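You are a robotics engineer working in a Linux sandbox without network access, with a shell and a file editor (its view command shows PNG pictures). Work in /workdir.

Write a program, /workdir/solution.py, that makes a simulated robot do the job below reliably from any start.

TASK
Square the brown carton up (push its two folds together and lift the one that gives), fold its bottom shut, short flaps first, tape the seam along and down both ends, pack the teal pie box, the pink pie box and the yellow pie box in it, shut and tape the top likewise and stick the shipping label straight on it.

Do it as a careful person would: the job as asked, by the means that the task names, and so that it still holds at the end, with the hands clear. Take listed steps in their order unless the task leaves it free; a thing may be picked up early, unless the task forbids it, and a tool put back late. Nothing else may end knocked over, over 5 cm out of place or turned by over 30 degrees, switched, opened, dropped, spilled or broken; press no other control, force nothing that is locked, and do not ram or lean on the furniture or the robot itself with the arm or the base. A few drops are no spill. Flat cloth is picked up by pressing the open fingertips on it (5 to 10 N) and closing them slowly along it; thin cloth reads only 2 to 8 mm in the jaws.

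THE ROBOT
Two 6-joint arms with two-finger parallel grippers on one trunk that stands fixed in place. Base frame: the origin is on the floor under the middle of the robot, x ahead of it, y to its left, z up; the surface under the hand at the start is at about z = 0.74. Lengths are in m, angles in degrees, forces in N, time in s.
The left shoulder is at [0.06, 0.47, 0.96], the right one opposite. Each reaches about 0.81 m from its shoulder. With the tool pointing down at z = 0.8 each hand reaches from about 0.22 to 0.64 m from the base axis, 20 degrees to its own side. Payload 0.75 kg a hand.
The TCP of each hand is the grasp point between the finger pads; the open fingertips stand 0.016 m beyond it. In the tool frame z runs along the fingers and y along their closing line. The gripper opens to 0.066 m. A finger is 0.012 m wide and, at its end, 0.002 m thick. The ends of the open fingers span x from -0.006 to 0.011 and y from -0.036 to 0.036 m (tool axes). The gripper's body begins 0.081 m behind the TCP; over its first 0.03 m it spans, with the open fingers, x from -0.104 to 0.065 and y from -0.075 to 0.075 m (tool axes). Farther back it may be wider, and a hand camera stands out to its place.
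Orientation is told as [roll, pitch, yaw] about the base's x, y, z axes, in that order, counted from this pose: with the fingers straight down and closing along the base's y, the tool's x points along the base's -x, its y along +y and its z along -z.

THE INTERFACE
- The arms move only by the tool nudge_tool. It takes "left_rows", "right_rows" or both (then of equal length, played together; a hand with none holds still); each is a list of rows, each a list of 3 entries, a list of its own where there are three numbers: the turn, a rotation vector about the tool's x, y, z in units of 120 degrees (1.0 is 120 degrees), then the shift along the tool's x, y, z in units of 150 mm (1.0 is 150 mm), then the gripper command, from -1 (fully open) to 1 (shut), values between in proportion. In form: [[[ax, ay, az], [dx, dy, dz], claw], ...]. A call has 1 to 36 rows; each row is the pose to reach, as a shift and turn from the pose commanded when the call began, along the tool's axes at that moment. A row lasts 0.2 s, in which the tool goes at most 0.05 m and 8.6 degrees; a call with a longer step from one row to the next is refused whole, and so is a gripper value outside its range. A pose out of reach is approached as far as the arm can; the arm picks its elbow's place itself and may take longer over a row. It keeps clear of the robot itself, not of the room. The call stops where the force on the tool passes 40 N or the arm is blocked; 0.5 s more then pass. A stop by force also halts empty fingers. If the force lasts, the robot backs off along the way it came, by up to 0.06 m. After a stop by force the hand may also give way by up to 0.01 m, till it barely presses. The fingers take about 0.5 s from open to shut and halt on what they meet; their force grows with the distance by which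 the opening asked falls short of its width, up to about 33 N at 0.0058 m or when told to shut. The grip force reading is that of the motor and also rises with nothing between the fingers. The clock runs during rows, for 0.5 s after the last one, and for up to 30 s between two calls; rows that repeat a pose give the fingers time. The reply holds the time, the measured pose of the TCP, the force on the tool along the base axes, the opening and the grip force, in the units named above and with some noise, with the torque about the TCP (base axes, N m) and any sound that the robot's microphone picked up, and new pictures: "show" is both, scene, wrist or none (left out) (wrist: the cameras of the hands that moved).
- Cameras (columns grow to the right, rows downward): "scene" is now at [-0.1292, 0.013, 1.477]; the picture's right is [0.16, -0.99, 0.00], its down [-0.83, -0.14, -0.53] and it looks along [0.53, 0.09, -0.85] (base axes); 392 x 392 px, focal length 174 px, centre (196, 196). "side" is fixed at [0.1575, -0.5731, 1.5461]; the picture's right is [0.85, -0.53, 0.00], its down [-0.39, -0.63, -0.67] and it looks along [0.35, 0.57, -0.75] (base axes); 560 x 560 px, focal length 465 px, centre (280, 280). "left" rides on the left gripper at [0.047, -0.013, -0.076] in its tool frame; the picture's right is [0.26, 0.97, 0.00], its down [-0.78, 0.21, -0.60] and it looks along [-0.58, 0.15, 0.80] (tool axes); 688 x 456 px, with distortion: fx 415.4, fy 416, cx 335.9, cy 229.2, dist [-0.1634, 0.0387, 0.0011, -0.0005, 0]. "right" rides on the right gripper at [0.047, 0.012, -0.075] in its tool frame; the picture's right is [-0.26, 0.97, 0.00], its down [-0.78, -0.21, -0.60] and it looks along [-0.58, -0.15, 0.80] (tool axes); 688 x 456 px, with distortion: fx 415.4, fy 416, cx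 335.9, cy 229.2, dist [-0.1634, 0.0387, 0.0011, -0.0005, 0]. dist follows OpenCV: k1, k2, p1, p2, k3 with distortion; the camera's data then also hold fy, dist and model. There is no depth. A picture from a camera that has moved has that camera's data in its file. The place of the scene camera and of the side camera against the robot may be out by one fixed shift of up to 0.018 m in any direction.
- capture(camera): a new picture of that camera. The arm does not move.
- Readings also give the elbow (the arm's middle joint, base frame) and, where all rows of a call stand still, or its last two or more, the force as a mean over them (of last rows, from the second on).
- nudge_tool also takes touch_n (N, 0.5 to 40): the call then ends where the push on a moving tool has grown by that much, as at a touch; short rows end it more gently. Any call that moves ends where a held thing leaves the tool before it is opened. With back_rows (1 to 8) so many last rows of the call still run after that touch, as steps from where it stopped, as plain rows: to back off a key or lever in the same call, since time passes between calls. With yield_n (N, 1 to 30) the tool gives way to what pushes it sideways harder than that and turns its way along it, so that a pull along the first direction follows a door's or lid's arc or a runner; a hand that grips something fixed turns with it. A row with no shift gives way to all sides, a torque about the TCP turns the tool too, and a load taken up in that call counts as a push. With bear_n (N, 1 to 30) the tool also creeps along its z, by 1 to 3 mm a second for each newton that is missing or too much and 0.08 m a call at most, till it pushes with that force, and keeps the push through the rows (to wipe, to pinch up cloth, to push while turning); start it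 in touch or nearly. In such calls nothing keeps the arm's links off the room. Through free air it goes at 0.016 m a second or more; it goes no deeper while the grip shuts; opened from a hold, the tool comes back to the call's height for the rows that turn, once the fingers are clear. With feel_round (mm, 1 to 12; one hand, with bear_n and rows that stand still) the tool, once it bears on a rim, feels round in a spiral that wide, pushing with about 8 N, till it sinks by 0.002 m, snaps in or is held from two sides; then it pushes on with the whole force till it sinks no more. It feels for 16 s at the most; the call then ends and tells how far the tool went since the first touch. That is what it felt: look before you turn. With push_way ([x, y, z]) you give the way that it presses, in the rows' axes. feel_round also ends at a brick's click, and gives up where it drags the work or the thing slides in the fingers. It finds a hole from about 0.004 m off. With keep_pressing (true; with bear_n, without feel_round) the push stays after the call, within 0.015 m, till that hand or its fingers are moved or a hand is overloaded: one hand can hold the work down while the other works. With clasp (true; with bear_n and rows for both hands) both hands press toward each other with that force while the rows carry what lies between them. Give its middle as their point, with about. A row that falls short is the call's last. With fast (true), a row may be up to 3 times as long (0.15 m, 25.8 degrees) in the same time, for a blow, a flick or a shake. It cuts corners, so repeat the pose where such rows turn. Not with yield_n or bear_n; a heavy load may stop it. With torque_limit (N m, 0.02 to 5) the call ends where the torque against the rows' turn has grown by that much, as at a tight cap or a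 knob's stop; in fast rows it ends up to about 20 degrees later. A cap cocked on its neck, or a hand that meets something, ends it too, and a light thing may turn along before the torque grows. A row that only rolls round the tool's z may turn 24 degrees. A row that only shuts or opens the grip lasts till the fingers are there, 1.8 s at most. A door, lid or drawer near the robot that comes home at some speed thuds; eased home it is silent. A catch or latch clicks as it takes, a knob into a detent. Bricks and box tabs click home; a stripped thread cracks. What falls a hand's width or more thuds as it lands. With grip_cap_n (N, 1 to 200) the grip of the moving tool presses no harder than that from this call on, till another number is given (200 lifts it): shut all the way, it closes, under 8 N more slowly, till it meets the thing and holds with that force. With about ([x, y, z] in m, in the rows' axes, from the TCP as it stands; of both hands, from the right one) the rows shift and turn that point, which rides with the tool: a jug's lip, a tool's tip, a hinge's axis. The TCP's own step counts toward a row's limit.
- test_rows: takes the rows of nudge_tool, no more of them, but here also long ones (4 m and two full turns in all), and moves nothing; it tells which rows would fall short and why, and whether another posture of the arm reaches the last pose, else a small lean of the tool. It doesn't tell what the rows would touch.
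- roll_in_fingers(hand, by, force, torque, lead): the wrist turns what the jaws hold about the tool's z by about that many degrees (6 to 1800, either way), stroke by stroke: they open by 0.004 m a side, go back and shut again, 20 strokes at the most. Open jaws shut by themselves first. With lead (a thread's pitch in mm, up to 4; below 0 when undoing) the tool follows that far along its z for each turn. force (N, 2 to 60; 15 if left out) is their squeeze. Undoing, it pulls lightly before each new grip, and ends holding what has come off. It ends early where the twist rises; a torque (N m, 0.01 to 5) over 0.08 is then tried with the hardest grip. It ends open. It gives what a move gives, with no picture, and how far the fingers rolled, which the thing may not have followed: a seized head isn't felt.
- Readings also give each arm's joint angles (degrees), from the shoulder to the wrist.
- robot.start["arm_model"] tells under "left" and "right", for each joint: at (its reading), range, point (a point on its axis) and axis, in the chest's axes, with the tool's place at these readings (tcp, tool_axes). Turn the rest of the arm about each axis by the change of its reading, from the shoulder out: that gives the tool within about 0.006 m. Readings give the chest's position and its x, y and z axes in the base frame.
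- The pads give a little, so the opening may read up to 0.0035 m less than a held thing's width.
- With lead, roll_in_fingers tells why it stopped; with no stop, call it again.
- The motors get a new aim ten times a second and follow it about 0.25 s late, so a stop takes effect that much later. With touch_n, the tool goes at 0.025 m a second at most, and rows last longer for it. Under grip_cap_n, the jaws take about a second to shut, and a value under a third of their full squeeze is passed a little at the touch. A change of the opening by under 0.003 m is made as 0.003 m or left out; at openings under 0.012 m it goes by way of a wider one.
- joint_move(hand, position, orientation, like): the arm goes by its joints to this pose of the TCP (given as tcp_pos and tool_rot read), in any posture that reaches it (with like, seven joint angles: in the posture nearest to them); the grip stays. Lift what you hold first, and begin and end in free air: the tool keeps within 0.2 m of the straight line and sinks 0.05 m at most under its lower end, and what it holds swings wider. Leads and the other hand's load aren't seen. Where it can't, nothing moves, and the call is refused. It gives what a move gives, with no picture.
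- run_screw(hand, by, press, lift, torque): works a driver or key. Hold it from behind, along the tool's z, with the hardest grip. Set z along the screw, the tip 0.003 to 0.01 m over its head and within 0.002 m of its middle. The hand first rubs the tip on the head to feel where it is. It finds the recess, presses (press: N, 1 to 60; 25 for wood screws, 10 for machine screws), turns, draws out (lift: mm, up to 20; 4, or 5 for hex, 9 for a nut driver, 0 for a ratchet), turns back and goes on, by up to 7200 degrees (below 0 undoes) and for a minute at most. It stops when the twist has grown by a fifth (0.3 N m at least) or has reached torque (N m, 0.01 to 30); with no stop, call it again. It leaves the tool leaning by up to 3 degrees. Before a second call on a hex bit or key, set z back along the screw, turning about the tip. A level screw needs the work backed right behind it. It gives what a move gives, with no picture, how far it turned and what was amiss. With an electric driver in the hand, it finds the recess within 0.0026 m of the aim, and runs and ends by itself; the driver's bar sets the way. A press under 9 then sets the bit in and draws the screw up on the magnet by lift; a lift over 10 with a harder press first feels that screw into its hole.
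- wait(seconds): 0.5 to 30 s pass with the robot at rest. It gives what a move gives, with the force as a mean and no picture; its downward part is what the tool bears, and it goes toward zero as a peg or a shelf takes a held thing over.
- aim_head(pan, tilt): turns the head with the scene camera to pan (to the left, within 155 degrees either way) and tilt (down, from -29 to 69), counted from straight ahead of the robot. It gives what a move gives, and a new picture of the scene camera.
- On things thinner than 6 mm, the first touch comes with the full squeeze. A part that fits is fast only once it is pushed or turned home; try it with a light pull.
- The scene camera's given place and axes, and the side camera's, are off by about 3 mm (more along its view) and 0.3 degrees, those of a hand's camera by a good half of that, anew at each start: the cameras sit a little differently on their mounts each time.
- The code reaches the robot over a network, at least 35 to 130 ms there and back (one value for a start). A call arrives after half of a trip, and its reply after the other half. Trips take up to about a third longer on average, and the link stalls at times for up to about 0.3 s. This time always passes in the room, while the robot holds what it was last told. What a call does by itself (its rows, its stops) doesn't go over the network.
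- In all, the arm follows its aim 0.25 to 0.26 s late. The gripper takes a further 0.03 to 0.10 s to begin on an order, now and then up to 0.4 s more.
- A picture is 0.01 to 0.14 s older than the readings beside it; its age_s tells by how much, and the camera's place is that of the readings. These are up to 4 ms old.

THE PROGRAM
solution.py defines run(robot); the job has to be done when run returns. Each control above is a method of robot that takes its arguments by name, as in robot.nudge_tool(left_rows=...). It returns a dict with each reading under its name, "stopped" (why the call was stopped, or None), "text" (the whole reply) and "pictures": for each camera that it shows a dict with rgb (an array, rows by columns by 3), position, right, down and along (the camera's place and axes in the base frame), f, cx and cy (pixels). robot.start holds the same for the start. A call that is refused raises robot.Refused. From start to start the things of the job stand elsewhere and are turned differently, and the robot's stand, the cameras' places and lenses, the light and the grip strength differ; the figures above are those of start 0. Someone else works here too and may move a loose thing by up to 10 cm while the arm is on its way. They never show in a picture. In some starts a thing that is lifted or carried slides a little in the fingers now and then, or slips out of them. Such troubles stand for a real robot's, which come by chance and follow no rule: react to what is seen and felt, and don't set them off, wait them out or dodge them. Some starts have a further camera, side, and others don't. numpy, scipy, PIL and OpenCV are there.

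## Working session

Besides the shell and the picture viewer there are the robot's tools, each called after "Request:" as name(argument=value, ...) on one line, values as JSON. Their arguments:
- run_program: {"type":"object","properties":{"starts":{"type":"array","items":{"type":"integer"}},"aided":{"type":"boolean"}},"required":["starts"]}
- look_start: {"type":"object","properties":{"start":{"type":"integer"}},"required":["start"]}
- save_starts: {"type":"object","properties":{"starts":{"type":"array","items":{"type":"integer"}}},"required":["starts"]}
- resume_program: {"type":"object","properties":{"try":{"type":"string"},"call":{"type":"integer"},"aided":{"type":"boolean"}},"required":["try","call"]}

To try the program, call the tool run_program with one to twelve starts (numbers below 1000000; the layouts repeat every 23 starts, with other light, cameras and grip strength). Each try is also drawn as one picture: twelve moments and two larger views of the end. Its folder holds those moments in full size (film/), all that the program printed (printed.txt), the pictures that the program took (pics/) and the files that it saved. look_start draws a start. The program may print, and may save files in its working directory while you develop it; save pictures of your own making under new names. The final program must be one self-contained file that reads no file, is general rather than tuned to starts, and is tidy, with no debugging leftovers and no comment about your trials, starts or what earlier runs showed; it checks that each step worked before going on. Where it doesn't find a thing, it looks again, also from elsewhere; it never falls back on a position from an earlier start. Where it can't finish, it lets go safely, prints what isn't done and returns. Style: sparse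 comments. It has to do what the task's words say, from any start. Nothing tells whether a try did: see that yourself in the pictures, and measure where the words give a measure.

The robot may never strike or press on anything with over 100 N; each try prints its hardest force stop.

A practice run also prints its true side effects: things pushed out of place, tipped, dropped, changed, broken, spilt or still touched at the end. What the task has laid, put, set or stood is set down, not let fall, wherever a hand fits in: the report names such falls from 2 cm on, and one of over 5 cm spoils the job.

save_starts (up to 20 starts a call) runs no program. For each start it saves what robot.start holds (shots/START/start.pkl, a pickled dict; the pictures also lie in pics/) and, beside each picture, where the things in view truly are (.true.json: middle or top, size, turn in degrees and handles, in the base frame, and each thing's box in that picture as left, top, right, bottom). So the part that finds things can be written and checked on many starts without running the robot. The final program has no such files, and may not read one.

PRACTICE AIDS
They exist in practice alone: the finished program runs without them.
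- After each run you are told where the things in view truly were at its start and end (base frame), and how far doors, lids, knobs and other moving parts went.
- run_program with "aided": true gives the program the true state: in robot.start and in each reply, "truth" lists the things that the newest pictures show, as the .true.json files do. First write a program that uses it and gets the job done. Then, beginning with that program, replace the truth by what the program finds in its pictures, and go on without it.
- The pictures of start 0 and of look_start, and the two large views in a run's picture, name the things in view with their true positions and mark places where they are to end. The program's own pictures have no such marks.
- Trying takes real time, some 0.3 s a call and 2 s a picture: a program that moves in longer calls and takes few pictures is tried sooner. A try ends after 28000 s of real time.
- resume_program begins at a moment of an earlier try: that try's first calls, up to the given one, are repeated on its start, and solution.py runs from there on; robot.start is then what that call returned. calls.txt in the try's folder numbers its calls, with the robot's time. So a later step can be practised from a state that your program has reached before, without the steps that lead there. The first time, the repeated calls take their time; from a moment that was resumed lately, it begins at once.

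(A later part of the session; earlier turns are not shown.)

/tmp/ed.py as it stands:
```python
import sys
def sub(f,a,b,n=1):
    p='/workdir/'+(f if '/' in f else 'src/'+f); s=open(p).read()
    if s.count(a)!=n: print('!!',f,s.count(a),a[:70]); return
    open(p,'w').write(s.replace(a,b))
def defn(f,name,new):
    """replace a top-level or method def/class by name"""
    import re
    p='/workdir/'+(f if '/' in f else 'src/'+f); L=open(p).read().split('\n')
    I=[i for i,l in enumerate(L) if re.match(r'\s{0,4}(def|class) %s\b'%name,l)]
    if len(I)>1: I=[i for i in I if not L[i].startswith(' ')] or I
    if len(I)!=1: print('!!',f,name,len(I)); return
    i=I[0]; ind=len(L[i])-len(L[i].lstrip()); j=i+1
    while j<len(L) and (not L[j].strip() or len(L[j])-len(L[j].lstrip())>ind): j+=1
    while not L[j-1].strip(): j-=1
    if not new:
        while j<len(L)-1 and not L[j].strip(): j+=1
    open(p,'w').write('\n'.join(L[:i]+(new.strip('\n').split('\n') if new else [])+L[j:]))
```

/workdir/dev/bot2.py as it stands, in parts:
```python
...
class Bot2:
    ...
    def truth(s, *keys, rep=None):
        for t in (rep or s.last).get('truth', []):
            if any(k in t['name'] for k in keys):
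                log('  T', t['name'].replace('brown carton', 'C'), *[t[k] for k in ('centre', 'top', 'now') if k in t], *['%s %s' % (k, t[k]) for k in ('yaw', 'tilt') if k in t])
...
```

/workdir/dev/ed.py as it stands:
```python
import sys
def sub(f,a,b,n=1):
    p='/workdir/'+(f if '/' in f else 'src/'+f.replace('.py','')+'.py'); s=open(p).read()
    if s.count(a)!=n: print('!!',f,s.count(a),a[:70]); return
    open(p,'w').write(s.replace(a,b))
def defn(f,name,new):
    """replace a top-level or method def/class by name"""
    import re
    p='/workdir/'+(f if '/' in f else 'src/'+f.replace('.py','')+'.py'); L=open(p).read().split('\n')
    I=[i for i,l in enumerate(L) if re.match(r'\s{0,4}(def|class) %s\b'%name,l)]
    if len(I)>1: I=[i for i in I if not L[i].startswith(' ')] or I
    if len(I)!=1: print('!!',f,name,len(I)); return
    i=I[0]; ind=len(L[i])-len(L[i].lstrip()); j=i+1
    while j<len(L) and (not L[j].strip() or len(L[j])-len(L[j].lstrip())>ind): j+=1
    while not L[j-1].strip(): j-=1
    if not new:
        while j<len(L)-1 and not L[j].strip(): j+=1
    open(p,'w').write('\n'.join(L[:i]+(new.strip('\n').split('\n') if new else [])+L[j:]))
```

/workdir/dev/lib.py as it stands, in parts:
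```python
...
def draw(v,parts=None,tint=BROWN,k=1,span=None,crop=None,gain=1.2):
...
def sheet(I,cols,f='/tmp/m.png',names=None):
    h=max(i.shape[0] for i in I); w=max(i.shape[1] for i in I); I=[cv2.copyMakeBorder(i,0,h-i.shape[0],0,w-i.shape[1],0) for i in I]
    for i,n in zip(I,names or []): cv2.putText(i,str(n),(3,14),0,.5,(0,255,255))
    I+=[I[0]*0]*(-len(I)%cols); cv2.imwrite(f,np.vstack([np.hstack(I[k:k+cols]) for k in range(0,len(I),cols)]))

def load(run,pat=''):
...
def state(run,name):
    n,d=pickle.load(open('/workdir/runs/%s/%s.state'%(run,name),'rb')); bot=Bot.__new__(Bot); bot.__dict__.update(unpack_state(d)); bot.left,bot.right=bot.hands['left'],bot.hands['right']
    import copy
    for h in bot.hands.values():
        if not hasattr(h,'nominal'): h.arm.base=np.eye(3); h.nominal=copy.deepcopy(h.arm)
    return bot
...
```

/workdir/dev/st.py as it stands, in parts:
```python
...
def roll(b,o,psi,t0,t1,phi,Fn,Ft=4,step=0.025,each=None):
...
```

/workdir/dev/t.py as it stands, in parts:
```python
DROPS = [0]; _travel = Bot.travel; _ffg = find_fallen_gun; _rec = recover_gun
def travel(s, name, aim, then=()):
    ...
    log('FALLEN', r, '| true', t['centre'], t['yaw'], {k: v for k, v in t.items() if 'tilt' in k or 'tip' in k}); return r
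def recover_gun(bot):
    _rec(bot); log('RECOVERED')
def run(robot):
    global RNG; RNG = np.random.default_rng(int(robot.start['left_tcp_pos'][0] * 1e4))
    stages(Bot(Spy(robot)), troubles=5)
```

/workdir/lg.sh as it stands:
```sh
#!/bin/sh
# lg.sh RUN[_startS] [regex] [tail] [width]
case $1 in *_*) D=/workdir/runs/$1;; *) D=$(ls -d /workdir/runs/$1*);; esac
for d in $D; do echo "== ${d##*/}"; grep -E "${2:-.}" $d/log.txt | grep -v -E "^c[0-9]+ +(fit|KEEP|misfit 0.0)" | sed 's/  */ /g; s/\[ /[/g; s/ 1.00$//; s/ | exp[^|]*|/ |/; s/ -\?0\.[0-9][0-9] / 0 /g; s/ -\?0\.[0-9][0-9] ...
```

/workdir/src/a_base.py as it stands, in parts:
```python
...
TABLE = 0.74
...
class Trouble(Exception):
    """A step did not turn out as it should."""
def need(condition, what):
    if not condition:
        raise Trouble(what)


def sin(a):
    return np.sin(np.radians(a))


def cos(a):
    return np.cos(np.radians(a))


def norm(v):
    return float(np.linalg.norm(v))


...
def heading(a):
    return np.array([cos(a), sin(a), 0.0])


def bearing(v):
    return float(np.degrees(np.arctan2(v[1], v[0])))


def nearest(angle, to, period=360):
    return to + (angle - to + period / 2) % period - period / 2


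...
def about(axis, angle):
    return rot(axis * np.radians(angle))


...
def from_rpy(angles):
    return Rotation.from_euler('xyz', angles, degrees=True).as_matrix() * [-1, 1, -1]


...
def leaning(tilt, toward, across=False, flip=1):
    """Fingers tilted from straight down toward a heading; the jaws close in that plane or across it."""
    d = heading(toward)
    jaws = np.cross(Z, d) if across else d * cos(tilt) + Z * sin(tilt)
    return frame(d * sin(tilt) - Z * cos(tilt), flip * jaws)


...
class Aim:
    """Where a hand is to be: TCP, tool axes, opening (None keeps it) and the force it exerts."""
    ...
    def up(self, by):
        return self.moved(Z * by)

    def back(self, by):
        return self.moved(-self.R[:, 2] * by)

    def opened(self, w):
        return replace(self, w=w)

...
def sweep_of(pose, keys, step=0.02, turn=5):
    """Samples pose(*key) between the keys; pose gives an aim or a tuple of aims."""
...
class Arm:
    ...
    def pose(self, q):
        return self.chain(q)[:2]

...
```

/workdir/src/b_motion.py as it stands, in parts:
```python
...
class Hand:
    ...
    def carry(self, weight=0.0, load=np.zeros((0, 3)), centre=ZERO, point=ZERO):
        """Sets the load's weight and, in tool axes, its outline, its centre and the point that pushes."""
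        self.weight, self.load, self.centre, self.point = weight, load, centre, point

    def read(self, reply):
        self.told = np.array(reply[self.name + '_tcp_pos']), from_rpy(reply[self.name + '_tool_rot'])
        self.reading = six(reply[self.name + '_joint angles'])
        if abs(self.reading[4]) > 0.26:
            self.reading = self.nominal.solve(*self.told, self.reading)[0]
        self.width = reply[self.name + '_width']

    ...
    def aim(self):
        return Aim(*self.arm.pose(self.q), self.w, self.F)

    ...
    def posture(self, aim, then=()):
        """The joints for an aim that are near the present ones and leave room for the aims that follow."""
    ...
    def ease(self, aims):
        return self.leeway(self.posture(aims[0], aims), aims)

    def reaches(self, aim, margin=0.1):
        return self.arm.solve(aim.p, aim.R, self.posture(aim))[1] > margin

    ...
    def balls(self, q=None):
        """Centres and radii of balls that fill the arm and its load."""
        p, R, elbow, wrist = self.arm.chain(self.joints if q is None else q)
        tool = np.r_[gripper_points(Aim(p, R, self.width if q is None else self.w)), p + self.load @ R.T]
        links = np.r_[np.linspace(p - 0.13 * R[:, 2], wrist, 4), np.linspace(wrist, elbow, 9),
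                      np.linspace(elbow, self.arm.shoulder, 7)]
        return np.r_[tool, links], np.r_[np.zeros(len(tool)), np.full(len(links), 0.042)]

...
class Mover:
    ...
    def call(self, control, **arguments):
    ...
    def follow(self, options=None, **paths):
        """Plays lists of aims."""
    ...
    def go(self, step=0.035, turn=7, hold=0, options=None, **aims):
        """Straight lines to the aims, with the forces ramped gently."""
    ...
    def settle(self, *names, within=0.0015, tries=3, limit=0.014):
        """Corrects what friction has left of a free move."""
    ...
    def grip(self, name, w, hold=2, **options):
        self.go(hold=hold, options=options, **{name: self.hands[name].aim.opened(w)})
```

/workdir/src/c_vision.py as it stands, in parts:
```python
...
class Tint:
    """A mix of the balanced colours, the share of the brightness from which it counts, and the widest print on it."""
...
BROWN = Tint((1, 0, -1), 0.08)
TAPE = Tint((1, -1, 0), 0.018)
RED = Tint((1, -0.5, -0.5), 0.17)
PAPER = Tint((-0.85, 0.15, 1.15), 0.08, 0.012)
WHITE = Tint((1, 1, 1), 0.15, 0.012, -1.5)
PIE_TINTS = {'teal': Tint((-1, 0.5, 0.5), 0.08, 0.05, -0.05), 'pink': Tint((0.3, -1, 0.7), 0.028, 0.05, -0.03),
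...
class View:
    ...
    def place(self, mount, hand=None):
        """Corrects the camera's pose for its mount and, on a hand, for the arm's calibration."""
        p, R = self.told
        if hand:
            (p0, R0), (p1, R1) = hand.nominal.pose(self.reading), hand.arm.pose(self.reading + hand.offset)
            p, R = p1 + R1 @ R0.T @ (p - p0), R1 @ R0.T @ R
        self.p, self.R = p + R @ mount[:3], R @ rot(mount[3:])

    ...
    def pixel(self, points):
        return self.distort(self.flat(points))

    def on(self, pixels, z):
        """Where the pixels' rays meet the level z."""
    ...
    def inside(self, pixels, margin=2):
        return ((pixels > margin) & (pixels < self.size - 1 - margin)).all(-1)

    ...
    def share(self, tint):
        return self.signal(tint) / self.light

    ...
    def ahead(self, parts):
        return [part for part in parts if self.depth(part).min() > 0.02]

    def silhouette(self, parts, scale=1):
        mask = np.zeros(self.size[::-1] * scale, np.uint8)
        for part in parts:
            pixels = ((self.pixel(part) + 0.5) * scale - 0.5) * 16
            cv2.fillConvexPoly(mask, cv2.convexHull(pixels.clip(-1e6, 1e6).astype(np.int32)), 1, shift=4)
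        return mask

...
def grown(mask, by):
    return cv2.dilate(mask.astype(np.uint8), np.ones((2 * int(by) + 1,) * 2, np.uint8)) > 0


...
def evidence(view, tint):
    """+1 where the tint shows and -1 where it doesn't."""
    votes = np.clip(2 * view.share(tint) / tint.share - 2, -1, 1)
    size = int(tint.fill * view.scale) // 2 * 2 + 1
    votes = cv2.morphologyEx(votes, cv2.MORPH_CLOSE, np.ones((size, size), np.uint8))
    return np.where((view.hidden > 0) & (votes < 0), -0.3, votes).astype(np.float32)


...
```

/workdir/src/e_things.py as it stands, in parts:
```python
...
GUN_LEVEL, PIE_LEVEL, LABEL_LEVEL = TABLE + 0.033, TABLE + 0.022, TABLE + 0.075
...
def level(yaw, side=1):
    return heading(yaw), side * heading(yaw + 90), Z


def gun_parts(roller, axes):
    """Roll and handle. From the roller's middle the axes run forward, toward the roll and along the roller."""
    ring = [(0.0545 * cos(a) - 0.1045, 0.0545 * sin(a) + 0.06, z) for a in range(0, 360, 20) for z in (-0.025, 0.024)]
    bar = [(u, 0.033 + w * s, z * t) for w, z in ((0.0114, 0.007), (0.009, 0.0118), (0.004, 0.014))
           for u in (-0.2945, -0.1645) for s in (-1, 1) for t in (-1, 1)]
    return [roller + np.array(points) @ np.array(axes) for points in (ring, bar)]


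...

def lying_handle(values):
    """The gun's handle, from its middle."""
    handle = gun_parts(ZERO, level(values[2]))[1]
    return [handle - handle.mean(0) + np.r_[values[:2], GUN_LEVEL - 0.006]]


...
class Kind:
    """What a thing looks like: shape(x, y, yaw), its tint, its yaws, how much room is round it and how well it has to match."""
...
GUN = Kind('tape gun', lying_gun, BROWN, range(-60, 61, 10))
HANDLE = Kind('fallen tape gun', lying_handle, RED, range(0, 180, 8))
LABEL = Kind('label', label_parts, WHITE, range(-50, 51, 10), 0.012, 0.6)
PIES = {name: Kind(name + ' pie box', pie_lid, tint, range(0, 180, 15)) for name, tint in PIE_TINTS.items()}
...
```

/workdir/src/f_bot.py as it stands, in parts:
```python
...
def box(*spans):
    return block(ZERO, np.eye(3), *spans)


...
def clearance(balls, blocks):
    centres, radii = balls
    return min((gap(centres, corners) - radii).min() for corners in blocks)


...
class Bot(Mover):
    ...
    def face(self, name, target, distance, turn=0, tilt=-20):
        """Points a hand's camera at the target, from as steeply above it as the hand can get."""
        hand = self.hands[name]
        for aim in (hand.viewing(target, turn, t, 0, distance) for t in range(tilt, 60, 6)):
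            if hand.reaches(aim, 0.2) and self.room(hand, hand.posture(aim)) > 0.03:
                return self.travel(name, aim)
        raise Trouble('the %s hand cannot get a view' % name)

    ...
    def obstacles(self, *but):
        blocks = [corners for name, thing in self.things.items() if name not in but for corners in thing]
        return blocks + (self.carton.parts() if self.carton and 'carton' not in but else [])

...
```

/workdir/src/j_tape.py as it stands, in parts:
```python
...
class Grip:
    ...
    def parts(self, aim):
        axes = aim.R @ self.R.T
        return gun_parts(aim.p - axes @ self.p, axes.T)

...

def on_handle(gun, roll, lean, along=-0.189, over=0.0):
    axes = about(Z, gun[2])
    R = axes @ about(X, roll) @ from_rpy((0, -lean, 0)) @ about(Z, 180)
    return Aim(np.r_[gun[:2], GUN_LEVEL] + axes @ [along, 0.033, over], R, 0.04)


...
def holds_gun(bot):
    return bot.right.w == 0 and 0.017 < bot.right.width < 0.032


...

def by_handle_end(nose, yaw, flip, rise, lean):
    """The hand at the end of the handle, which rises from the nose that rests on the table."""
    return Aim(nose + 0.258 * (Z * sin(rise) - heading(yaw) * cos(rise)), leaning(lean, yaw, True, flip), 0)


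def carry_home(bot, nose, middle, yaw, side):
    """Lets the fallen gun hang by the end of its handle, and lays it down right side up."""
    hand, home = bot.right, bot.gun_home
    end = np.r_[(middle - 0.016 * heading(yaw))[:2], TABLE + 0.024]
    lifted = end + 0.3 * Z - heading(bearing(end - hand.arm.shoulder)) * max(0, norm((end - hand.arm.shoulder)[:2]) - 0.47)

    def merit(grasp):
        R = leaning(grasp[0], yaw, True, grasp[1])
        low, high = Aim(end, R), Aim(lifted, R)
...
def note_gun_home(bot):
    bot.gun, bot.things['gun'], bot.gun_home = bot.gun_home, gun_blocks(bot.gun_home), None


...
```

View /tmp/m.png

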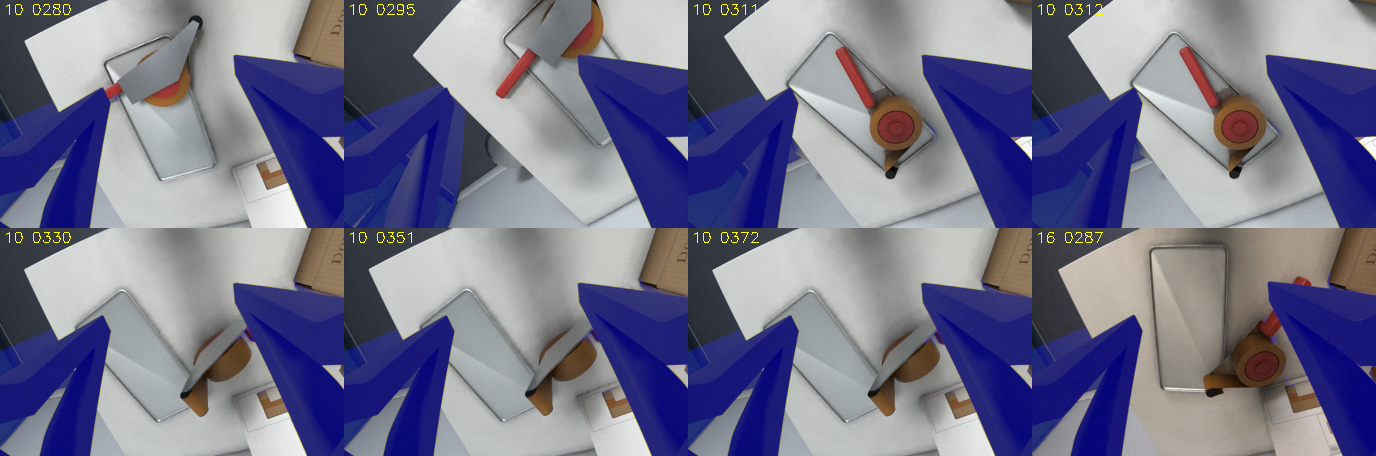

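```bash
cd /workdir && cat > /tmp/e.py <<'EOF'
exec(open('/workdir/dev/ed.py').read())
defn('e_things','lying_handle','')
sub('e_things',"HANDLE = Kind('fallen tape gun', lying_handle, RED, range(0, 180, 8))\n",'')
sub('c_vision',"RED = Tint((1, -0.5, -0.5), 0.17)\n","RED = Tint((1, -0.5, -0.5), 0.17)\nHANDLE = Tint((1, -2, 1), 0.2)\n")
defn('j_tape','find_fallen_gun','''
def handle_ends(view):
    """The two ends of the gun's handle, or None if the view doesn't show all of it."""
    count, blobs = cv2.connectedComponents((view.share(HANDLE) > HANDLE.share).astype(np.uint8))
    for blob in (blobs == i for i in range(1, count)):
        pixels = np.argwhere(blob)[:, ::-1]
        middle, sizes, angle = cv2.minAreaRect(view.on(pixels, GUN_LEVEL)[:, :2].astype(np.float32))
        whole = view.inside(pixels).all() and not view.hidden[grown(blob, 2)].any()
        if whole and 0.085 < max(sizes) < 0.16 and 0.015 < min(sizes) < 0.04:
            half = heading(angle + 90 * np.argmax(sizes)) * max(sizes) / 2
            return np.r_[middle, GUN_LEVEL] - half, np.r_[middle, GUN_LEVEL] + half


def find_fallen_gun(bot):
    """The end of the gun's handle, its yaw and which side is up (1 or -1); the last two show by its roll."""
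    for x, y in product((0.4, 0.54, 0.3), (-0.5, -0.36, -0.62, -0.22, -0.05)):
        bot.face('right', np.array([x, y, GUN_LEVEL]), 0.44)
        ends = handle_ends(bot.view('right'))
        if ends:
            bot.face('right', np.mean(ends, axis=0), 0.44)
            view = bot.view('right')
            ends = handle_ends(view) or ends
            break
    else:
        raise Trouble('the fallen tape gun was not found')
    coloured = (evidence(view, RED) > 0.5) > view.silhouette(view.ahead(bot.carton.parts()))

    def roll_seen(pose):
        axes = level(*pose[1:])
        return (coloured * view.silhouette(gun_parts(pose[0] + np.dot([0.2945, -0.033, 0], axes), axes)[:1])).sum()

    return max(((a, bearing(b - a), side) for a, b in (ends, ends[::-1]) for side in (1, -1)), key=roll_seen)
''')
defn('j_tape','by_handle_end','''
def by_handle_end(nose, yaw, side, rise, lean):
    """The hand near the end of the handle, which rises from the nose that rests on the table."""
    return Aim(nose + 0.262 * (Z * sin(rise) - heading(yaw) * cos(rise)), leaning(lean, yaw, True, side), 0)
''')
defn('j_tape','carry_home','''
def carry_home(bot, end, yaw, side):
    """Raises the fallen gun on its nose, carries it hanging and lays it down right side up."""
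    hand, home = bot.right, bot.gun_home
    nose = np.r_[(end + 0.3065 * heading(yaw))[:2], TABLE + 0.004]
    rising = partial(by_handle_end, nose, yaw, side)

    def lift(lean):
        return [rising(4.5 + 1.5 * side, lean)] + sweep_of(rising, [(4.5 + 1.5 * side, lean), (75, 25)], 0.012)

    def merit(way):
        room = clearance(hand.balls(hand.posture(way[0])), bot.obstacles('table'))
        return hand.reaches(way[0].back(0.08)) + min(room, 0.03) * 30 + min(hand.ease(way), 0.4)

    way = max(map(lift, (0, 15, -15, 30, -30)), key=merit)
    bot.travel('right', way[0].back(0.08).opened(0.05), way)
    bot.go(step=0.015, hold=1, right=way[0].opened(0.05))
    bot.settle('right', within=0.003)
    bot.grip('right', 0, 4, grip_cap_n=200)
    need(holds_gun(bot), 'the fingers missed the handle of the fallen tape gun')
    hand.carry(2)
    bot.follow(right=way)
    hand.carry(3.5, box((-0.1, 0.1), (-0.1, 0.1), (-0.27, -0.1)) @ way[-1].R, -0.1 * Z @ way[-1].R)
    bot.go(step=0.012, right=way[-1].up(0.06))
    lying = partial(by_handle_end, on_gun(home, 0.012, TABLE + 0.004), home[2], 1)
    way = sweep_of(lying, [(75, 35), (45, 15), (6.5, -5)], 0.012)
    bot.travel('right', way[0].up(0.06), way)
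    bot.go(step=0.008, right=way[0])
    hand.carry(2)
    bot.follow(right=way)
    hand.carry()
    bot.grip('right', 0.045)
    bot.go(right=hand.aim.back(0.08))
''')
defn('j_tape','recover_gun','''
def recover_gun(bot):
    """Lays a gun that has slipped out of the fingers back in its place."""
    home = bot.gun_home
    for _ in range(3):
        end, yaw, side = find_fallen_gun(bot)
        if side == 1 and abs(nearest(yaw - home[2], 0)) < 15 and norm(end + 0.15 * heading(yaw) - on_gun(home, -0.1445)) < 0.03:
            return note_gun_home(bot)
        carry_home(bot, end, yaw, side)
    raise Trouble('the tape gun is not back in its place')
''')
defn('j_tape','on_handle','''
def on_gun(gun, along, z=GUN_LEVEL):
    """A point on the line of the lying gun's handle."""
    return np.r_[gun[:2], z] + about(Z, gun[2]) @ [along, 0.033, 0]


def on_handle(gun, roll, lean, along=-0.189, over=0.0):
    R = about(Z, gun[2]) @ about(X, roll) @ from_rpy((0, -lean, 0)) @ about(Z, 180)
    return Aim(on_gun(gun, along, GUN_LEVEL + over), R, 0.04)
''')
EOF
python3 /tmp/e.py; cat > /tmp/g6.py <<'EOF'
exec(open('/workdir/dev/lib.py').read())
print(leaning(10,0,True,1), on_handle((0,0,0),0,10).R)
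for s in (10,16,22,4):
    run='086_start%d'%s; b=state(run,'bring_to_work'); o=[]
    for v in load(run,'recover_right'):
        t=v.truth.get('red tape gun'); 
        if v.R[2,2]>-0.9: continue
        b.face=lambda *a:0; b.view=lambda n:v
        if not handle_ends(v): o.append(v.file[1:4]+' -'); continue
        e,y,sd=find_fallen_gun(b)
        if t:
            t=t[0]; ts=1 if t.get('tilt',0)<90 else -1; m=t['centre']+np.dot([-.152,-.017,0],level(t['yaw'],ts)); o.append('%s err %s %.0f %d/%d'%(v.file[1:4],((e-m)[:2]*1e3).round(),nearest(y-t['yaw'],0),sd,t.get('tilt',0)))
        else: o.append('%s %s %.0f %d'%(v.file[1:4],e[:2].round(3),y,sd))
    print(s,' | '.join(o))
print(np.degrees(b.right.arm.__dict__.get('limits',0)))
EOF
python3 /tmp/g6.py; sed -n 139,203p src/a_base.py
```

```text
[[-0.9848  0.      0.1736]
 [ 0.      1.      0.    ]
 [-0.1736  0.     -0.9848]] [[ 0.9848  0.      0.1736]
 [ 0.     -1.      0.    ]
 [ 0.1736  0.     -0.9848]]
10 278 - | 280 - | 282 - | 295 err [-3. -3.] -1 -1/177 | 296 err [-2. -3.] -1 -1/177 | 309 err [-3. -2.] -0 1/1 | 311 err [-1. -2.] -0 1/1 | 312 err [-1. -2.] -0 1/1 | 328 - | 330 - | 332 [ 0.453 -0.251] -58 1 | 349 - | 351 - | 353 [ 0.458 -0.249] -59 1 | 370 - | 372 - | 374 [ 0.464 -0.247] -60 1
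16 285 - | 287 - | 300 - | 302 - | 304 [ 0.416 -0.294] -49 1 | 306 err [ 0. -1.] 1 1/11 | 307 err [ 0. -1.] 0 1/11 | 323 - | 325 - | 327 -
22 270 - | 272 err [-2.  0.] -1 -1/180 | 273 err [-2.  0.] -1 -1/180 | 351 - | 353 err [-1. -2.] 1 1/1 | 355 err [-1. -4.] 1 1/1 | 356 err [-1. -3.] 1 1/1 | 372 - | 374 -
4 274 - | 276 - | 278 [ 0.696 -0.206] -124 -1 | 292 - | 294 - | 296 [ 0.695 -0.206] -124 -1 | 310 - | 312 - | 314 [ 0.696 -0.206] -124 -1 | 318 err [-8.  0.] 1 -1/176 | 327 - | 329 - | 331 [ 0.696 -0.205] -124 -1
0.0
def bend(t):
    c, s = np.cos(t), np.sin(t)
    return np.array([[c, 0, s], [0, 1, 0], [-s, 0, c]])


def six(values):
    return np.radians(np.delete(values, 2, axis=0))


class Arm:
    """Kinematics of one six-joint arm; base is the tilt of its mounting."""
    UPPER = np.array([0.05955, 0, 0.3])
    FORE = 0.3
    HAND = 0.1998

    def __init__(self, model, chest):
        self.range = six(model['range'])
        self.sense = np.sign(model['axis'][0][2])
        self.shoulder, self.base = np.add(model['point'][1], chest), np.eye(3)

    def chain(self, q):
        """TCP, tool axes, elbow and wrist."""
        upper = self.base @ spin(self.sense * q[0]) @ bend(q[1])
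        elbow = self.shoulder + upper @ self.UPPER
        fore = upper @ bend(q[2])
        wrist = elbow + fore[:, 2] * self.FORE
        R = fore @ spin(self.sense * q[3]) @ bend(q[4]) @ spin(self.sense * q[5])
        return wrist + R[:, 2] * self.HAND, R, elbow, wrist

    def pose(self, q):
        return self.chain(q)[:2]

    def axes(self, q):
        """Each joint's axis and a point on it."""
        _, R, elbow, wrist = self.chain(q)
        s = self.sense
        waist = self.base @ spin(s * q[0])
        fore = waist @ bend(q[1] + q[2]) @ spin(s * q[3])
        return (np.array([s * waist[:, 2], waist[:, 1], waist[:, 1], s * fore[:, 2], fore[:, 1], s * R[:, 2]]),
                np.array([self.shoulder, self.shoulder, elbow, wrist, wrist, wrist]))

    def solve(self, p, R, near, bends=(1, -1)):
        """The joints nearest to near with the wrist bent one of these ways, and their margin (below 0 out of reach)."""
        d = (p - R[:, 2] * self.HAND - self.shoulder) @ self.base
        upper, crook = norm(self.UPPER), np.arctan2(self.UPPER[0], self.UPPER[2])
        c = (d @ d - upper ** 2 - self.FORE ** 2) / (2 * upper * self.FORE)
        e = np.arccos(np.clip(c, -1, 0.988))
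        waist = np.arctan2(d[1], d[0])
        q2 = np.arctan2(norm(d[:2]), d[2]) - np.arctan2(self.FORE * np.sin(e), upper + self.FORE * np.cos(e)) - crook
        W = (self.base @ spin(waist) @ bend(q2 + e + crook)).T @ R
        options = []
        for f in bends:
            q4, q5 = np.arctan2(f * W[1, 2], f * W[0, 2]), f * np.arccos(np.clip(W[2, 2], -1, 1))
            V = (spin(q4) @ bend(q5)).T @ W
            q = np.array([waist, q2, e + crook, q4, q5, np.arctan2(V[1, 0], V[0, 0])])
            q[[0, 3, 5]] *= self.sense
            q[[3, 5]] = nearest(q[[3, 5]], near[[3, 5]], 2 * np.pi)
            options.append(q)
        q = min(options, key=lambda q: abs(q - near)[3:].sum())
        return q, min(self.room(q).min(), e if c < 0.988 else 5 * (0.988 - c))

    def room(self, q):
        return np.minimum(q - self.range[:, 0], self.range[:, 1] - q)
```

```bash
cd /workdir && sed -n 1094,1096p runs/086_start22/solution.py; grep -E "^(27[6-9]|28[0-6]) " runs/086_start22/moves.txt | cut -c1-170; python3 -c "
exec(open('/workdir/dev/lib.py').read())
b=state('086_start22','calibrate'); print(np.degrees(b.right.arm.range).T)"; sed -n 1,131p src/i_fold.py
```

```text
            self.swing(hand, q, aim.w if q is goal else None)
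        if hand.lost or abs(hand.q - hand.joints).max() > 0.04:
            self.jump(hand, goal)
276 [478] r [0.3837, -0.4538, 0.7642] F[2.5, -1.0, 1.7] w0.0220 q2,21,126,1,33,-56
277 [1909] r [0.3863, -0.4519, 1.0646] F[1.7, -0.5, -8.3] w0.0220 q3,-6,96,1,90,-56
278 [2586, 1094, 447] r [0.3862, -0.4519, 1.0651] F[2.2, -1.1, -8.5] w0.0220 q3,-6,96,1,90,-56
279 [2586, 1094, 447] r [0.3589, -0.4495, 1.0784] F[9.1, 1.8, -1.5] w0.0220 q3,-11,99,1,93,6
280 [2586, 1094, 447] r [0.5738, -0.49, 1.0339] F[-8.3, -0.2, -6.2] w0.0220 q-3,11,86,4,53,175
281 [2586, 1094, 447] r [0.5746, -0.4901, 1.0343] F[-6.0, 0.1, -4.1] w0.0220 q-3,11,86,4,52,175
285 [2586, 1094, 447] r [0.4526, -0.487, 0.9317] F[8.3, -1.8, -3.5] w0.0232 q-10,-2,124,28,34,157
[[-175. -104.    2. -175. -105. -175.]
 [ 175.   70.  178.  175.  126.  175.]]
# ---------------------------------------------------------------- folding the flaps

WORK = 0.397, -0.114, 150
FOLDED = 30
CLASP_LEVEL = TABLE + 0.088


def short_push(carton, end, angle, far, lean, side, gap=0.0, force=0.0, radius=None):
    """The shut fingers on the outside of a short flap: end is 1 for the left one and -1 for the right one."""
    out = carton.a * end
    edge, normal = flap_axes(out, angle)
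    radius = radius or np.interp(angle, (50, 100, 135), (0.064, 0.045, 0.035))
    hinge = carton.at(end * LONG / 2 - far * cos(carton.corner), far, -0.004)
    R = about(-carton.a, side) @ leaning(np.interp(angle, (0, 60, 130), lean), bearing(-out), flip=-end)
    return tip(hinge + edge * radius + normal * (BOARD + 0.002 + gap), R, 0, -normal * force)


def squared_about(carton, side):
    """The carton with right corners and its far or near wall left in place."""
    return carton.like(*carton.at(-side * SHORT / 2 * cos(carton.corner))[:2], carton.yaw, 90)


def fold_left_short(bot):
    """The right hand holds the far wall while the left one squares the corners and folds the left flap."""
    carton = bot.carton
    square = squared_about(carton, 1)
    pinch(bot, 'right', flap_pinch(carton, 1, along=-0.05, lean=-16))
    hold = bot.right.aim

    def push(angle, far=0.058, **how):
        return short_push(square, 1, angle, far, (35, 28, 16), 24, **how)

    start = push(0, -0.055, gap=0.02 + SHORT * max(0, cos(carton.corner)), radius=0.01)
    bot.travel('left', start.up(0.1), [push(angle) for angle in range(0, 140, 20)])
    bot.go(left=start)
    bot.go(step=0.008, hold=1, left=push(0, -0.055, gap=-0.003, force=0.5, radius=0.01))
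    bot.go(left=push(0, -0.055, gap=0.025, radius=0.01))
    bot.go(left=push(0, gap=0.025))
    bot.settle('left')
    bot.go(step=0.008, left=push(0))
    angles = np.arange(2, 137, 4)
    bot.follow(left=[push(angle, force=2) for angle in angles],
               right=[hold.pushing(square.a * np.interp(angle, (0, 10, 100, 130), (0, 2, 2, 0))) for angle in angles])
    bot.follow(left=[push(angle) for angle in range(130, 45, -8)], right=[hold])
    bot.carton = square.with_flaps(left=66)
    bot.withdraw(0.04, left=0.04 * square.a - 0.02 * square.far + 0.04 * Z)
    let_go(bot, 'right')
    look(bot, *HANDS)


def fold_right_short(bot):
    """The left hand holds the near wall while the right one folds the right flap."""
    carton = bot.carton
    pinch(bot, 'left', flap_pinch(carton, -1, along=0.065, lean=30, flip=1))
    hold = bot.left.aim

    def push(angle, **how):
        return short_push(carton, -1, angle, np.interp(angle, (70, 115), (-0.035, 0.015)), (30, 25, 16),
                          np.interp(angle, (70, 120), (0, 12)), **how)

    bot.travel('right', push(0, gap=0.03).up(0.05), [push(angle) for angle in range(0, 130, 20)])
    bot.go(right=push(0, gap=0.03))
    bot.go(step=0.008, right=push(0))
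    angles = np.arange(4, 122, 4)
    bot.follow(right=[push(angle, force=min(4, 1 + angle / 4)) for angle in angles],
               left=[hold.pushing(-carton.a * np.interp(angle, (0, 30, 60, 100), (1, 4.5, 4, 0))) for angle in angles])
    bot.follow(right=[push(angle) for angle in range(116, 40, -8)], left=[hold])
    bot.carton = carton.with_flaps(right=53)
    bot.withdraw(right=ZERO)
    let_go(bot, 'left')
    look(bot, *HANDS)


def fold_bottom_shorts(bot):
    for flap, fold in ((LEFT, fold_left_short), (RIGHT, fold_right_short)):
        if bot.carton.flaps[flap] < FOLDED:
            bot.carton = bot.carton.facing(90)
            if not near_to(bot.carton, upturned(bot), (0.025, 0.025, 12)):
                slide(bot, upturned(bot))
            fold(bot)
            need(bot.carton.flaps[flap] >= FOLDED, 'a short flap did not stay folded')


def fold_top_shorts(bot):
    """Both hands fold the short flaps at once, so that their pushes cancel."""
    carton = bot.carton
    if min(carton.flaps[LEFT], carton.flaps[RIGHT]) >= FOLDED:
        return

    def push(angle, **how):
        sides = {'left': (1, np.interp(angle, (60, 120), (0, 10))), 'right': (-1, np.interp(angle, (60, 120), (20, 10)))}
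        return {name: short_push(carton, end, angle, 0, (28, 25, 18), side, **how) for name, (end, side) in sides.items()}

    def play(steps):
        bot.follow(**{name: [step[name] for step in steps] for name in HANDS})

    for name, aim in push(0, gap=0.025).items():
        bot.travel(name, aim.up(0.05), [push(angle)[name] for angle in range(0, 140, 20)])
    still_there(bot)
    bot.go(**push(0, gap=0.025))
    bot.go(step=0.008, **push(0))
    play([push(angle, force=min(3, 1 + angle / 4)) for angle in range(2, 132, 4)])
    play([push(angle) for angle in range(126, 50, -8)])
    bot.carton = carton.with_flaps(left=66, right=66)
    bot.withdraw(0.08, left=ZERO, right=ZERO)
    look(bot, *HANDS)
    need(min(bot.carton.flaps[LEFT], bot.carton.flaps[RIGHT]) >= FOLDED, 'the short flaps did not stay folded')


def clasp(x, y, z, line, turn, dip, gap=0.0, force=5.0):
    """Both open grippers astride opposite upright edges; line runs from the right hand to the left one."""
    spun = about(heading(line), turn)
    aims = []
    for side in (1, -1):
        out = heading(line) * side
        R = frame(-out * cos(dip) - spun[:, 2] * sin(dip), -spun @ heading(line + 90))
        corner = (-0.004 if R[:, 0] @ out > 0 else 0.006) * min(1, abs(dip) / 9)
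        aims.append(tip(np.array([x, y, z]) + out * (0.105 + gap), R, 0.066, -out * force, x=corner))
    return tuple(aims)


def between_hands(bot, keys, result):
    """Clasps the carton where it stands, carries it through the keys and lets go."""
    carton = bot.carton
    keys = [(carton.x, carton.y, CLASP_LEVEL, carton.yaw - 28, 0, 33), *keys]
    paths = dict(zip(HANDS, zip(*sweep_of(clasp, keys, 0.01, 4))))

    def both(key, gap=0.0, force=0.0):
        return dict(zip(HANDS, clasp(*key, gap, force)))

    for name, aim in both(keys[0], 0.02).items():
```

```bash
cd /workdir && ./lg.sh 085_start16 'look|TROUBLE|STOP|touch|shifted' 60 200 | head -34; ./lg.sh 086_start16 'look|TROUBLE|STOP' 60 200 | head -9; grep -E "^(15[0-9]|16[0-7]) " runs/085_start16/moves.txt | cut -c1-190; echo; grep -E "^(14[6-9]|15[0-6]) " runs/086_start16/moves.txt | cut -c1-190
```

```text
== 085_start16
c62 touch {'l': -0.8, 'r': -0.2}
c72 look square_up s0.93 | got 491 -76 -91 2 | true 492 -74 -91 2
c81 touch {'l': 3.2, 'r': 2.3}
c109 look square_up s0.84 | got 492 -80 -93 62 | true 493 -78 -93 61
c116 look square_up s0.79 | got 491 -149 -92 55 | true 490 -149 -93 54
c135 look square_up s0.78 | got 490 -149 -92 76 | true 491 -148 -92 76
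c152 look turn_over s0.51,0.51,0.50,0.51,0.55,0.50,0.51,0.55,0.33,0.51,0.55,0.13,0.51,0.55,0.22,0.50,0.55,0.31,0.50,0.55,-0.07 | got 409 -127 90 75 13 3 0 0 | true 410 -128 90 75 0 0 0 1
c166 STOP row 11 (left hand): the force on the tool passed its limit at 40 N (the readings are from after the stop)
c166 TROUBLE bottom_shorts a move was stopped: row 11 (left hand): the force on the tool passed its limit at 40 N (the reading [1622, 1586]
c181 look bottom_shorts s-0.15,0.63,0.62,0.59,0.64,0.34,0.65,0.18,0.65,0.21,0.65,0.30,0.65 | got 410 -182 90 85 18 0 2 0 | true 409 -181 89 84 0 0 2 0.10
c194 look bottom_shorts s0.46,0.48,0.51,0.46,0.48,0.51,0.48,0.30,0.49,0.13,0.48,0.18,0.49,0.26,0.49 | got 401 -132 90 77 0 1 2 0 | true 402 -132 90 77 0 0 2 0.10
c220 look bottom_shorts s0.61 | got 393 -139 90 87 0 2 68 0 | true 393 -138 90 87 0 0 66 0.10
c240 look bottom_shorts s0.66 | got 394 -131 92 89 0 2 66 48 | true 395 -132 92 89 0 1 63 50
c256 look bring_to_work s0.75,0.75 | got 404 -119 149 87 0 0 72 50 | true 403 -117 149 88 0 1.00 63 49
c277 look shut_tape s0.77 | got 398 -123 149 88 90 2 89 89 | true 400 -119 149 88 90 0 90 90
c291 look shut_tape s0.57,0.56,0.57,0.56,0.20,0.47,0.58,0.31,0.54,0.49,0.58,0.50,0.55,0.56,0.57,0.56 | got 393 -126 149 90 39 84 89 89 | true 399 -119 148 88 90 90 90 90
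c291 TROUBLE shut_tape the flaps did not shut [1958, 1771]
c301 look shut_tape s0.64,0.75 | got 398 -119 149 88 52 52 89 89 | true 397 -118 149 88 53 53 89 89
c317 look shut_tape s0.76 | got 396 -121 149 89 90 52 89 89 | true 399 -120 149 88 90 52 90 90
c331 look shut_tape s0.57,0.57,0.18,0.44,0.56,0.13,0.50,0.57,0.25,0.36,0.56,0.45,0.57,0.56,0.57 | got 396 -121 149 88 88 90 89 89 | true 398 -122 149 88 90 90 90 90
c351 touch {'r': 8.4}
c359 touch {'r': -6.8}
c374 touch {'r': 13.5}
c392 look shut_tape s0.78 | got 421 -129 153 88 88 90 89 89 | true 420 -127 153 88 90 90 90 90
c417 look turn_back s0.73 | got 385 -110 70 92 2 0 2 0 | true 386 -109 70 92 1 0 1 -0
c422 look pack_pies s0.73 | got 385 -111 70 92 2 0 0 2 | true 386 -109 70 92 1 0 1 -0
c437 look open_for_packing s0.76,0.79 | got 347 -40 0 92 2 0 22 2 | true 348 -38 0 92 2 0 1 -0
c456 look open_for_packing s0.77 | got 347 -37 0 92 -48 2 22 2 | true 349 -37 0 92 -46 0 1 -0
c477 look open_for_packing s0.68,0.76 | got 354 -40 -3 92 -48 2 24 0 | true 355 -40 -3 92 -46 0 -1 0
c477 TROUBLE open_for_packing a short flap leans into the carton [2182, 2011]
== 086_start16
c73 look square_up s0.93 | got 491 -74 -92 2 | true 492 -72 -92 2
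c108 look square_up s0.84 | got 494 -80 -95 63 | true 495 -79 -95 62
c115 look square_up s0.76 | got 489 -146 -94 52 | true 491 -146 -95 52
c134 look square_up s0.79 | got 491 -145 -93 76 | true 493 -144 -93 76
c151 look turn_over s0.49,0.49,0.53,0.49,0.49,0.53,0.49,0.49,0.53,0.32,0.49,0.14,0.49,0.52,0.19,0.49,0.28,0.49,-0.05 | got 407 -128 90 76 14 0 0 0 | true 409 -129 89 76 0 0 0 1
c155 TROUBLE bottom_shorts a hand met something on its way [1632, 1579, 1343]
c165 look bottom_shorts s0.47,0.50,0.45,0.55,0.52,0.32,0.50,0.09,0.50,0.15,0.37,0.50,0.23,0.50,0.55 | got 399 -127 90 76 0 2 0 0 | true 400 -128 90 76 -1.00 0 0 1
c190 look bottom_shorts s0.61 | got 398 -144 90 87 0 2 66 2 | true 399 -142 89 87 0 0 65 1
153 [1328, 1084, 447] r [0.4588, -0.2158, 1.056] F[-0.2, -0.5, 1.8] w0.0395 q30,9,81,7,70,-65
155 [1331] r [0.4613, -0.2143, 1.0227] F[0.7, -0.5, 3.2] w0.0395 q30,10,86,8,64,-66
156 [1332] r [0.4717, -0.1968, 0.971] F[0.7, 1.1, 3.4] w0.0395 q31,15,89,8,56,-66
157 [478] r [0.4715, -0.1965, 0.9702] F[-0.7, -1.2, 2.9] w0.0029 q31,15,89,8,56,-66
158 [1576, 1084, 447] l [0.3487, 0.0312, 1.0377] F[5.2, -6.7, 0.0] w0.0000 q55,8,95,6,36,50
159 [1577] l [0.3488, 0.0314, 0.9395] F[0.9, 0.0, 3.4] w0.0000 q56,14,106,9,18,46
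160 [1578] l [0.3491, -0.0305, 0.9392] F[-3.8, 9.2, -0.8] w0.0000 q60,23,92,-1,23,59
161 [1579] l [0.3515, -0.0016, 0.9382] F[5.8, -7.9, -1.6] w0.0000 q58,19,98,4,20,53
162 [1580] l [0.4633, 0.001, 0.9946] F[-6.5, 6.8, -1.4] w0.0000 q46,28,73,15,38,36
163 [1622, 1581, 475] l [0.4624, -0.0018, 0.9936] F[-4.6, 5.1, -0.6] w0.0000 q47,28,73,15,38,36
164 [1582] l [0.4618, -0.0274, 0.9939] F[-7.4, 9.1, -1.5] w0.0000 q49,32,66,12,40,40
165 [1622, 1584] l [0.4888, -0.0462, 0.9228] F[12.4, -9.3, 8.8] w0.0000 q53,53,36,-10,63,61 r [0.4803, -0.2103, 0.969] F[-0.4, -4.4, 4.5] w0.0027 q29,15,90,8,56,-66
166 [1622, 1586] l [0.4932, -0.0567, 0.9284] F[-9.1, 10.9, -2.0] w0.0000 q51,52,38,-2,57,53 r [0.4841, -0.2182, 0.9692] F[1.9, 0.3, 0.8] w0.0029 q28,15,90,8,56,-66

146 [1351] r [0.4852, -0.1439, 1.0299] F[1.7, 2.5, -3.1] w0.0245 q33,31,53,12,87,-58
147 [2586, 1094, 447] r [0.3361, -0.2721, 1.1549] F[6.3, 4.8, 3.9] w0.0654 q34,-4,76,3,103,-43
148 [2586, 1094, 447] l [0.3376, 0.0502, 1.1402] F[-7.7, 9.6, -7.8] w0.0659 q54,31,29,7,109,-21
152 [2586, 1094, 447] r [0.456, -0.2155, 1.0556] F[-1.1, 0.1, 2.4] w0.0395 q30,8,83,7,69,-64
154 [1341] r [0.4584, -0.2136, 1.0227] F[1.2, 0.7, 3.1] w0.0395 q30,9,88,7,63,-65
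155 [1342] r [0.4853, -0.2068, 1.0026] F[-0.5, -7.0, 24.2] w0.0413 q30,12,89,7,54,-66
```

```bash
cd /workdir && sed -n 131,231p src/i_fold.py
```

```text
    for name, aim in both(keys[0], 0.02).items():
        bot.travel(name, aim.up(0.13), paths[name])
    still_there(bot)
    bot.go(**both(keys[0], 0.02))
    bot.go(step=0.015, **both(keys[0], 0.006))
    bot.settle(*HANDS)
    bot.left.firm = bot.right.firm = True
    try:
        bot.go(hold=2, **both(keys[0], force=5))
        bot.follow(**paths)
        bot.go(hold=1, **both(keys[-1]))
    finally:
        bot.left.firm = bot.right.firm = False
    bot.carton = result
    bot.go(**both(keys[-1], 0.05))
    bot.withdraw(0.11, left=ZERO, right=ZERO)
    look(bot, *HANDS, also=[carton])


def bring_to_work(bot):
    """Puts the carton where it is shut, taped and labelled."""
    for _ in range(3):
        carton = bot.carton = bot.carton.facing(WORK[2] - 20)
        folded = max(carton.flaps[FAR], carton.flaps[NEAR]) > FOLDED
        if near_to(carton, WORK, (0.016, 0.016, 7) if folded else (0.01, 0.01, 5)):
            return
        if folded:
            between_hands(bot, [(*WORK[:2], CLASP_LEVEL, WORK[2] - 28, 0, 33)], carton.like(*WORK))
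        else:
            slide(bot, WORK)
    need(near_to(bot.carton, WORK, (0.02, 0.02, 8)), 'the carton could not be slid into place')


def near_sweep(carton, angle, gap=0.0, force=0.0):
    """One finger of the left hand on the near flap; once that is shut, the other one rests on the far flap."""
    w = 0.034
    edge, normal = flap_axes(-carton.far, angle)
    spot = carton.at(0.05, w / 2 - SHORT / 2, 0.004) + edge * (SHORT - w) / 2 + normal * (BOARD + gap)
    return tip(spot, leaning(45, carton.yaw + 180, True, -1), w, -normal * force)


def hold_flaps(bot):
    """The left hand sweeps the near flap shut and stays on both long flaps."""
    carton = bot.carton
    near = min(carton.flaps[NEAR], 89)
    start = near_sweep(carton, near, 0.016)
    bot.travel('left', start.up(0.04), [near_sweep(carton, angle) for angle in range(0, 91, 15)])
    bot.go(step=0.015, left=start)
    bot.settle('left', within=0.003)
    bot.go(step=0.006, left=near_sweep(carton, near))
    bot.follow(left=[near_sweep(carton, near + (90 - near) * share, force=np.interp(share, (0, 0.33, 1), (1, 4, 7)))
                     for share in np.linspace(0, 1, 18)])
    bot.go(hold=1, left=near_sweep(carton, 90, force=9))
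    bot.carton = carton.with_flaps(90, 90, 90, 90)


def shut_long_flaps(bot):
    """Ends with the left hand holding both long flaps down."""
    carton = bot.carton
    far, near = carton.flaps[FAR], carton.flaps[NEAR]

    def twist(angle, down=0.0):
        return flap_pinch(carton, 1, angle, 0.09, 50, F=-down * Z)

    def across_shorts(height, far=0.015, down=0.0):
        R = about(-carton.a, 20) @ leaning(46.5, carton.yaw)
        return tip(carton.at(0.055, far, height), R, 0, -down * Z, x=0.006)

    def on_far_flap(angle, down=0.0):
        edge, normal = flap_axes(carton.far, angle)
        spot = carton.at(-0.04, SHORT / 2) + edge * 0.055 + normal * (BOARD + 0.002)
        return tip(spot, leaning(25, carton.yaw - 20, True), 0, -down * Z)

    pinch(bot, 'left', twist(far), [twist(angle) for angle in range(0, 80, 10)])
    if far < 30:
        bot.travel('right', across_shorts(0.13))
        bot.go(right=across_shorts(0.05))
        bot.go(step=0.008, hold=1, right=across_shorts(-0.005, down=10))
        bot.follow(left=[twist(angle, 2) for angle in np.linspace(far, 40, 9)])
        bot.go(right=across_shorts(0.02, 0.005))
        bot.go(right=across_shorts(0.11, 0))
    bot.follow(left=[twist(angle, 3) for angle in np.linspace(max(far, 40), 62, 6)])
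    bot.carton = carton.with_flaps(62, near, 88, 88)
    bot.travel('right', on_far_flap(62).up(0.04))
    sag = bot.left.beyond(bot.left.aim) * Z
    bot.go(step=0.007, hold=1, right=on_far_flap(62, 3).moved(sag))
    free = twist(62).opened(0.018).moved(sag)
    bot.go(hold=2, left=free)
    bot.go(step=0.012, hold=1, left=free.back(0.05).moved(0.016 * carton.a))
    bot.go(step=0.02, left=bot.left.aim.up(0.08))
    bot.go(step=0.004, hold=1, right=on_far_flap(90, 10))
    need(bot.right.tip[2] < carton.top[2] + 0.017, 'the far flap did not shut')
    bot.carton = carton.with_flaps(90, near, 89, 89)
    look(bot, 'left')
    hold_flaps(bot)
    bot.withdraw(0.03, right=0.02 * Z)
    bot.go(right=bot.right.aim.moved(0.07 * Z + 0.08 * heading(carton.yaw + 130)))
    look(bot, 'right')
    need(bot.carton.shut, 'the flaps did not shut')
```

```bash
cd /workdir && cat src/d_carton.py | sed -n 30,89p; cat > dev/lk.py <<'EOF'
# lk.py RUN_startS call [call..]: the views of a look with the BROWN mask
exec(open('/workdir/dev/lib.py').read())
run=sys.argv[1]; I=[];N=[]
for c in map(int,sys.argv[2:]):
    V=[v for k in range(c-2,c+1) for v in load(run,'%04d_'%k)]
    for v in V:
        im=draw(v); m=v.share(BROWN)>BROWN.share; e=m^~grown(~m,1); im[e]=(0,255,0)
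        c0=np.r_[v.carton[:2],0.88]; k=2.5 if v.name=='scene' else 0.9; im=cv2.resize(im,None,fx=k,fy=k); x,y=(v.pixel(c0)*k).astype(int); w,h=520,400
        im=cv2.copyMakeBorder(im,h,h,w,w,0)[y+h//2:y+h//2+h,x+w//2:x+w//2+w]; I.append(im); N.append(v.file[:-4])
    while len(I)%3: I.append(I[0]*0); N.append('')
sheet(I,3,names=N)
EOF
python3 dev/lk.py 085_start16 152 291 477
```

```text
        self.along, self.away = heading(yaw), heading(yaw + 90)
        self.axes = about(Z, yaw + 90)
        self.centre = self.at(0, LONG / 2 + SHORT / 2 * cos(corner), BOARD + SHORT / 2 * sin(corner))
        self.spread = 0.02, 0.02, 6, 0.1 if corner < 3 else 12

    def at(self, away, along, height):
        """A point measured from the middle of the lower left fold."""
        return np.array([self.x, self.y, TABLE]) + self.away * away + self.along * (along - LONG / 2) + Z * height

    def like(self, *values):
        return Lying(*values, *self.values[len(values):])

    def variants(self):
        return [Lying(*self.values[:3], corner) for corner in (2, 20, 45, 75, 100)]

    def parts(self):
        return carton_parts(self.centre, self.along, Z, self.corner, [0] * 4, [0] * 4)


class Standing:
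    """The carton on end: the middle and heading of its upper opening, its corner's angle and its upper flaps."""

    def __init__(self, x, y, yaw, corner, *flaps, inverted):
        self.values = (x, y, yaw, corner, *flaps)
        self.x, self.y, self.yaw, self.corner, self.flaps, self.inverted = x, y, yaw, corner, flaps, inverted
        self.a, self.far = heading(yaw), heading(yaw - 90)
        self.top = np.array([x, y, TABLE + HEIGHT + (FLAP if inverted else BOARD / 2)])
        self.centre = self.at(0, 0, -HEIGHT / 2)
        self.shut = min(flaps) > 75
        self.spread = 0.02, 0.02, 6, 6 if inverted else 1, 1, 1, 1, 1

    def at(self, along, far=0.0, height=0.0):
        return self.top + self.a * along + self.far * far + Z * height

    def like(self, *values):
        return Standing(*values, *self.values[len(values):], inverted=self.inverted)

    def with_flaps(self, far=None, near=None, left=None, right=None):
        flaps = [old if new is None else new for old, new in zip(self.flaps, (far, near, left, right))]
        return self.like(*self.values[:4], *flaps)

    def facing(self, yaw):
        """The same carton, described with the heading that is nearest to yaw."""
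        same = abs(nearest(self.yaw, yaw) - yaw) <= 90
        flaps = self.flaps if same else [self.flaps[i] for i in (NEAR, FAR, RIGHT, LEFT)]
        return self.like(self.x, self.y, nearest(self.yaw, yaw, 180), self.corner, *flaps)

    def variants(self):
        return [self.with_flaps(*flaps) for flaps in
                ((0, 0, 0, 0), (0, 0, 60, 60), (40, 0, 85, 85), (48, 48, 88, 88), (90, 90, 90, 90))]

    def parts(self):
        return carton_parts(self.centre, self.a, -self.far, self.corner, self.flaps, [0 if self.inverted else 90] * 4)


def flap_axes(out, angle):
    """The way from a flap's hinge to its edge, and its outer normal; out is the wall's."""
    return Z * cos(angle) - out * sin(angle), out * cos(angle) + Z * sin(angle)
```

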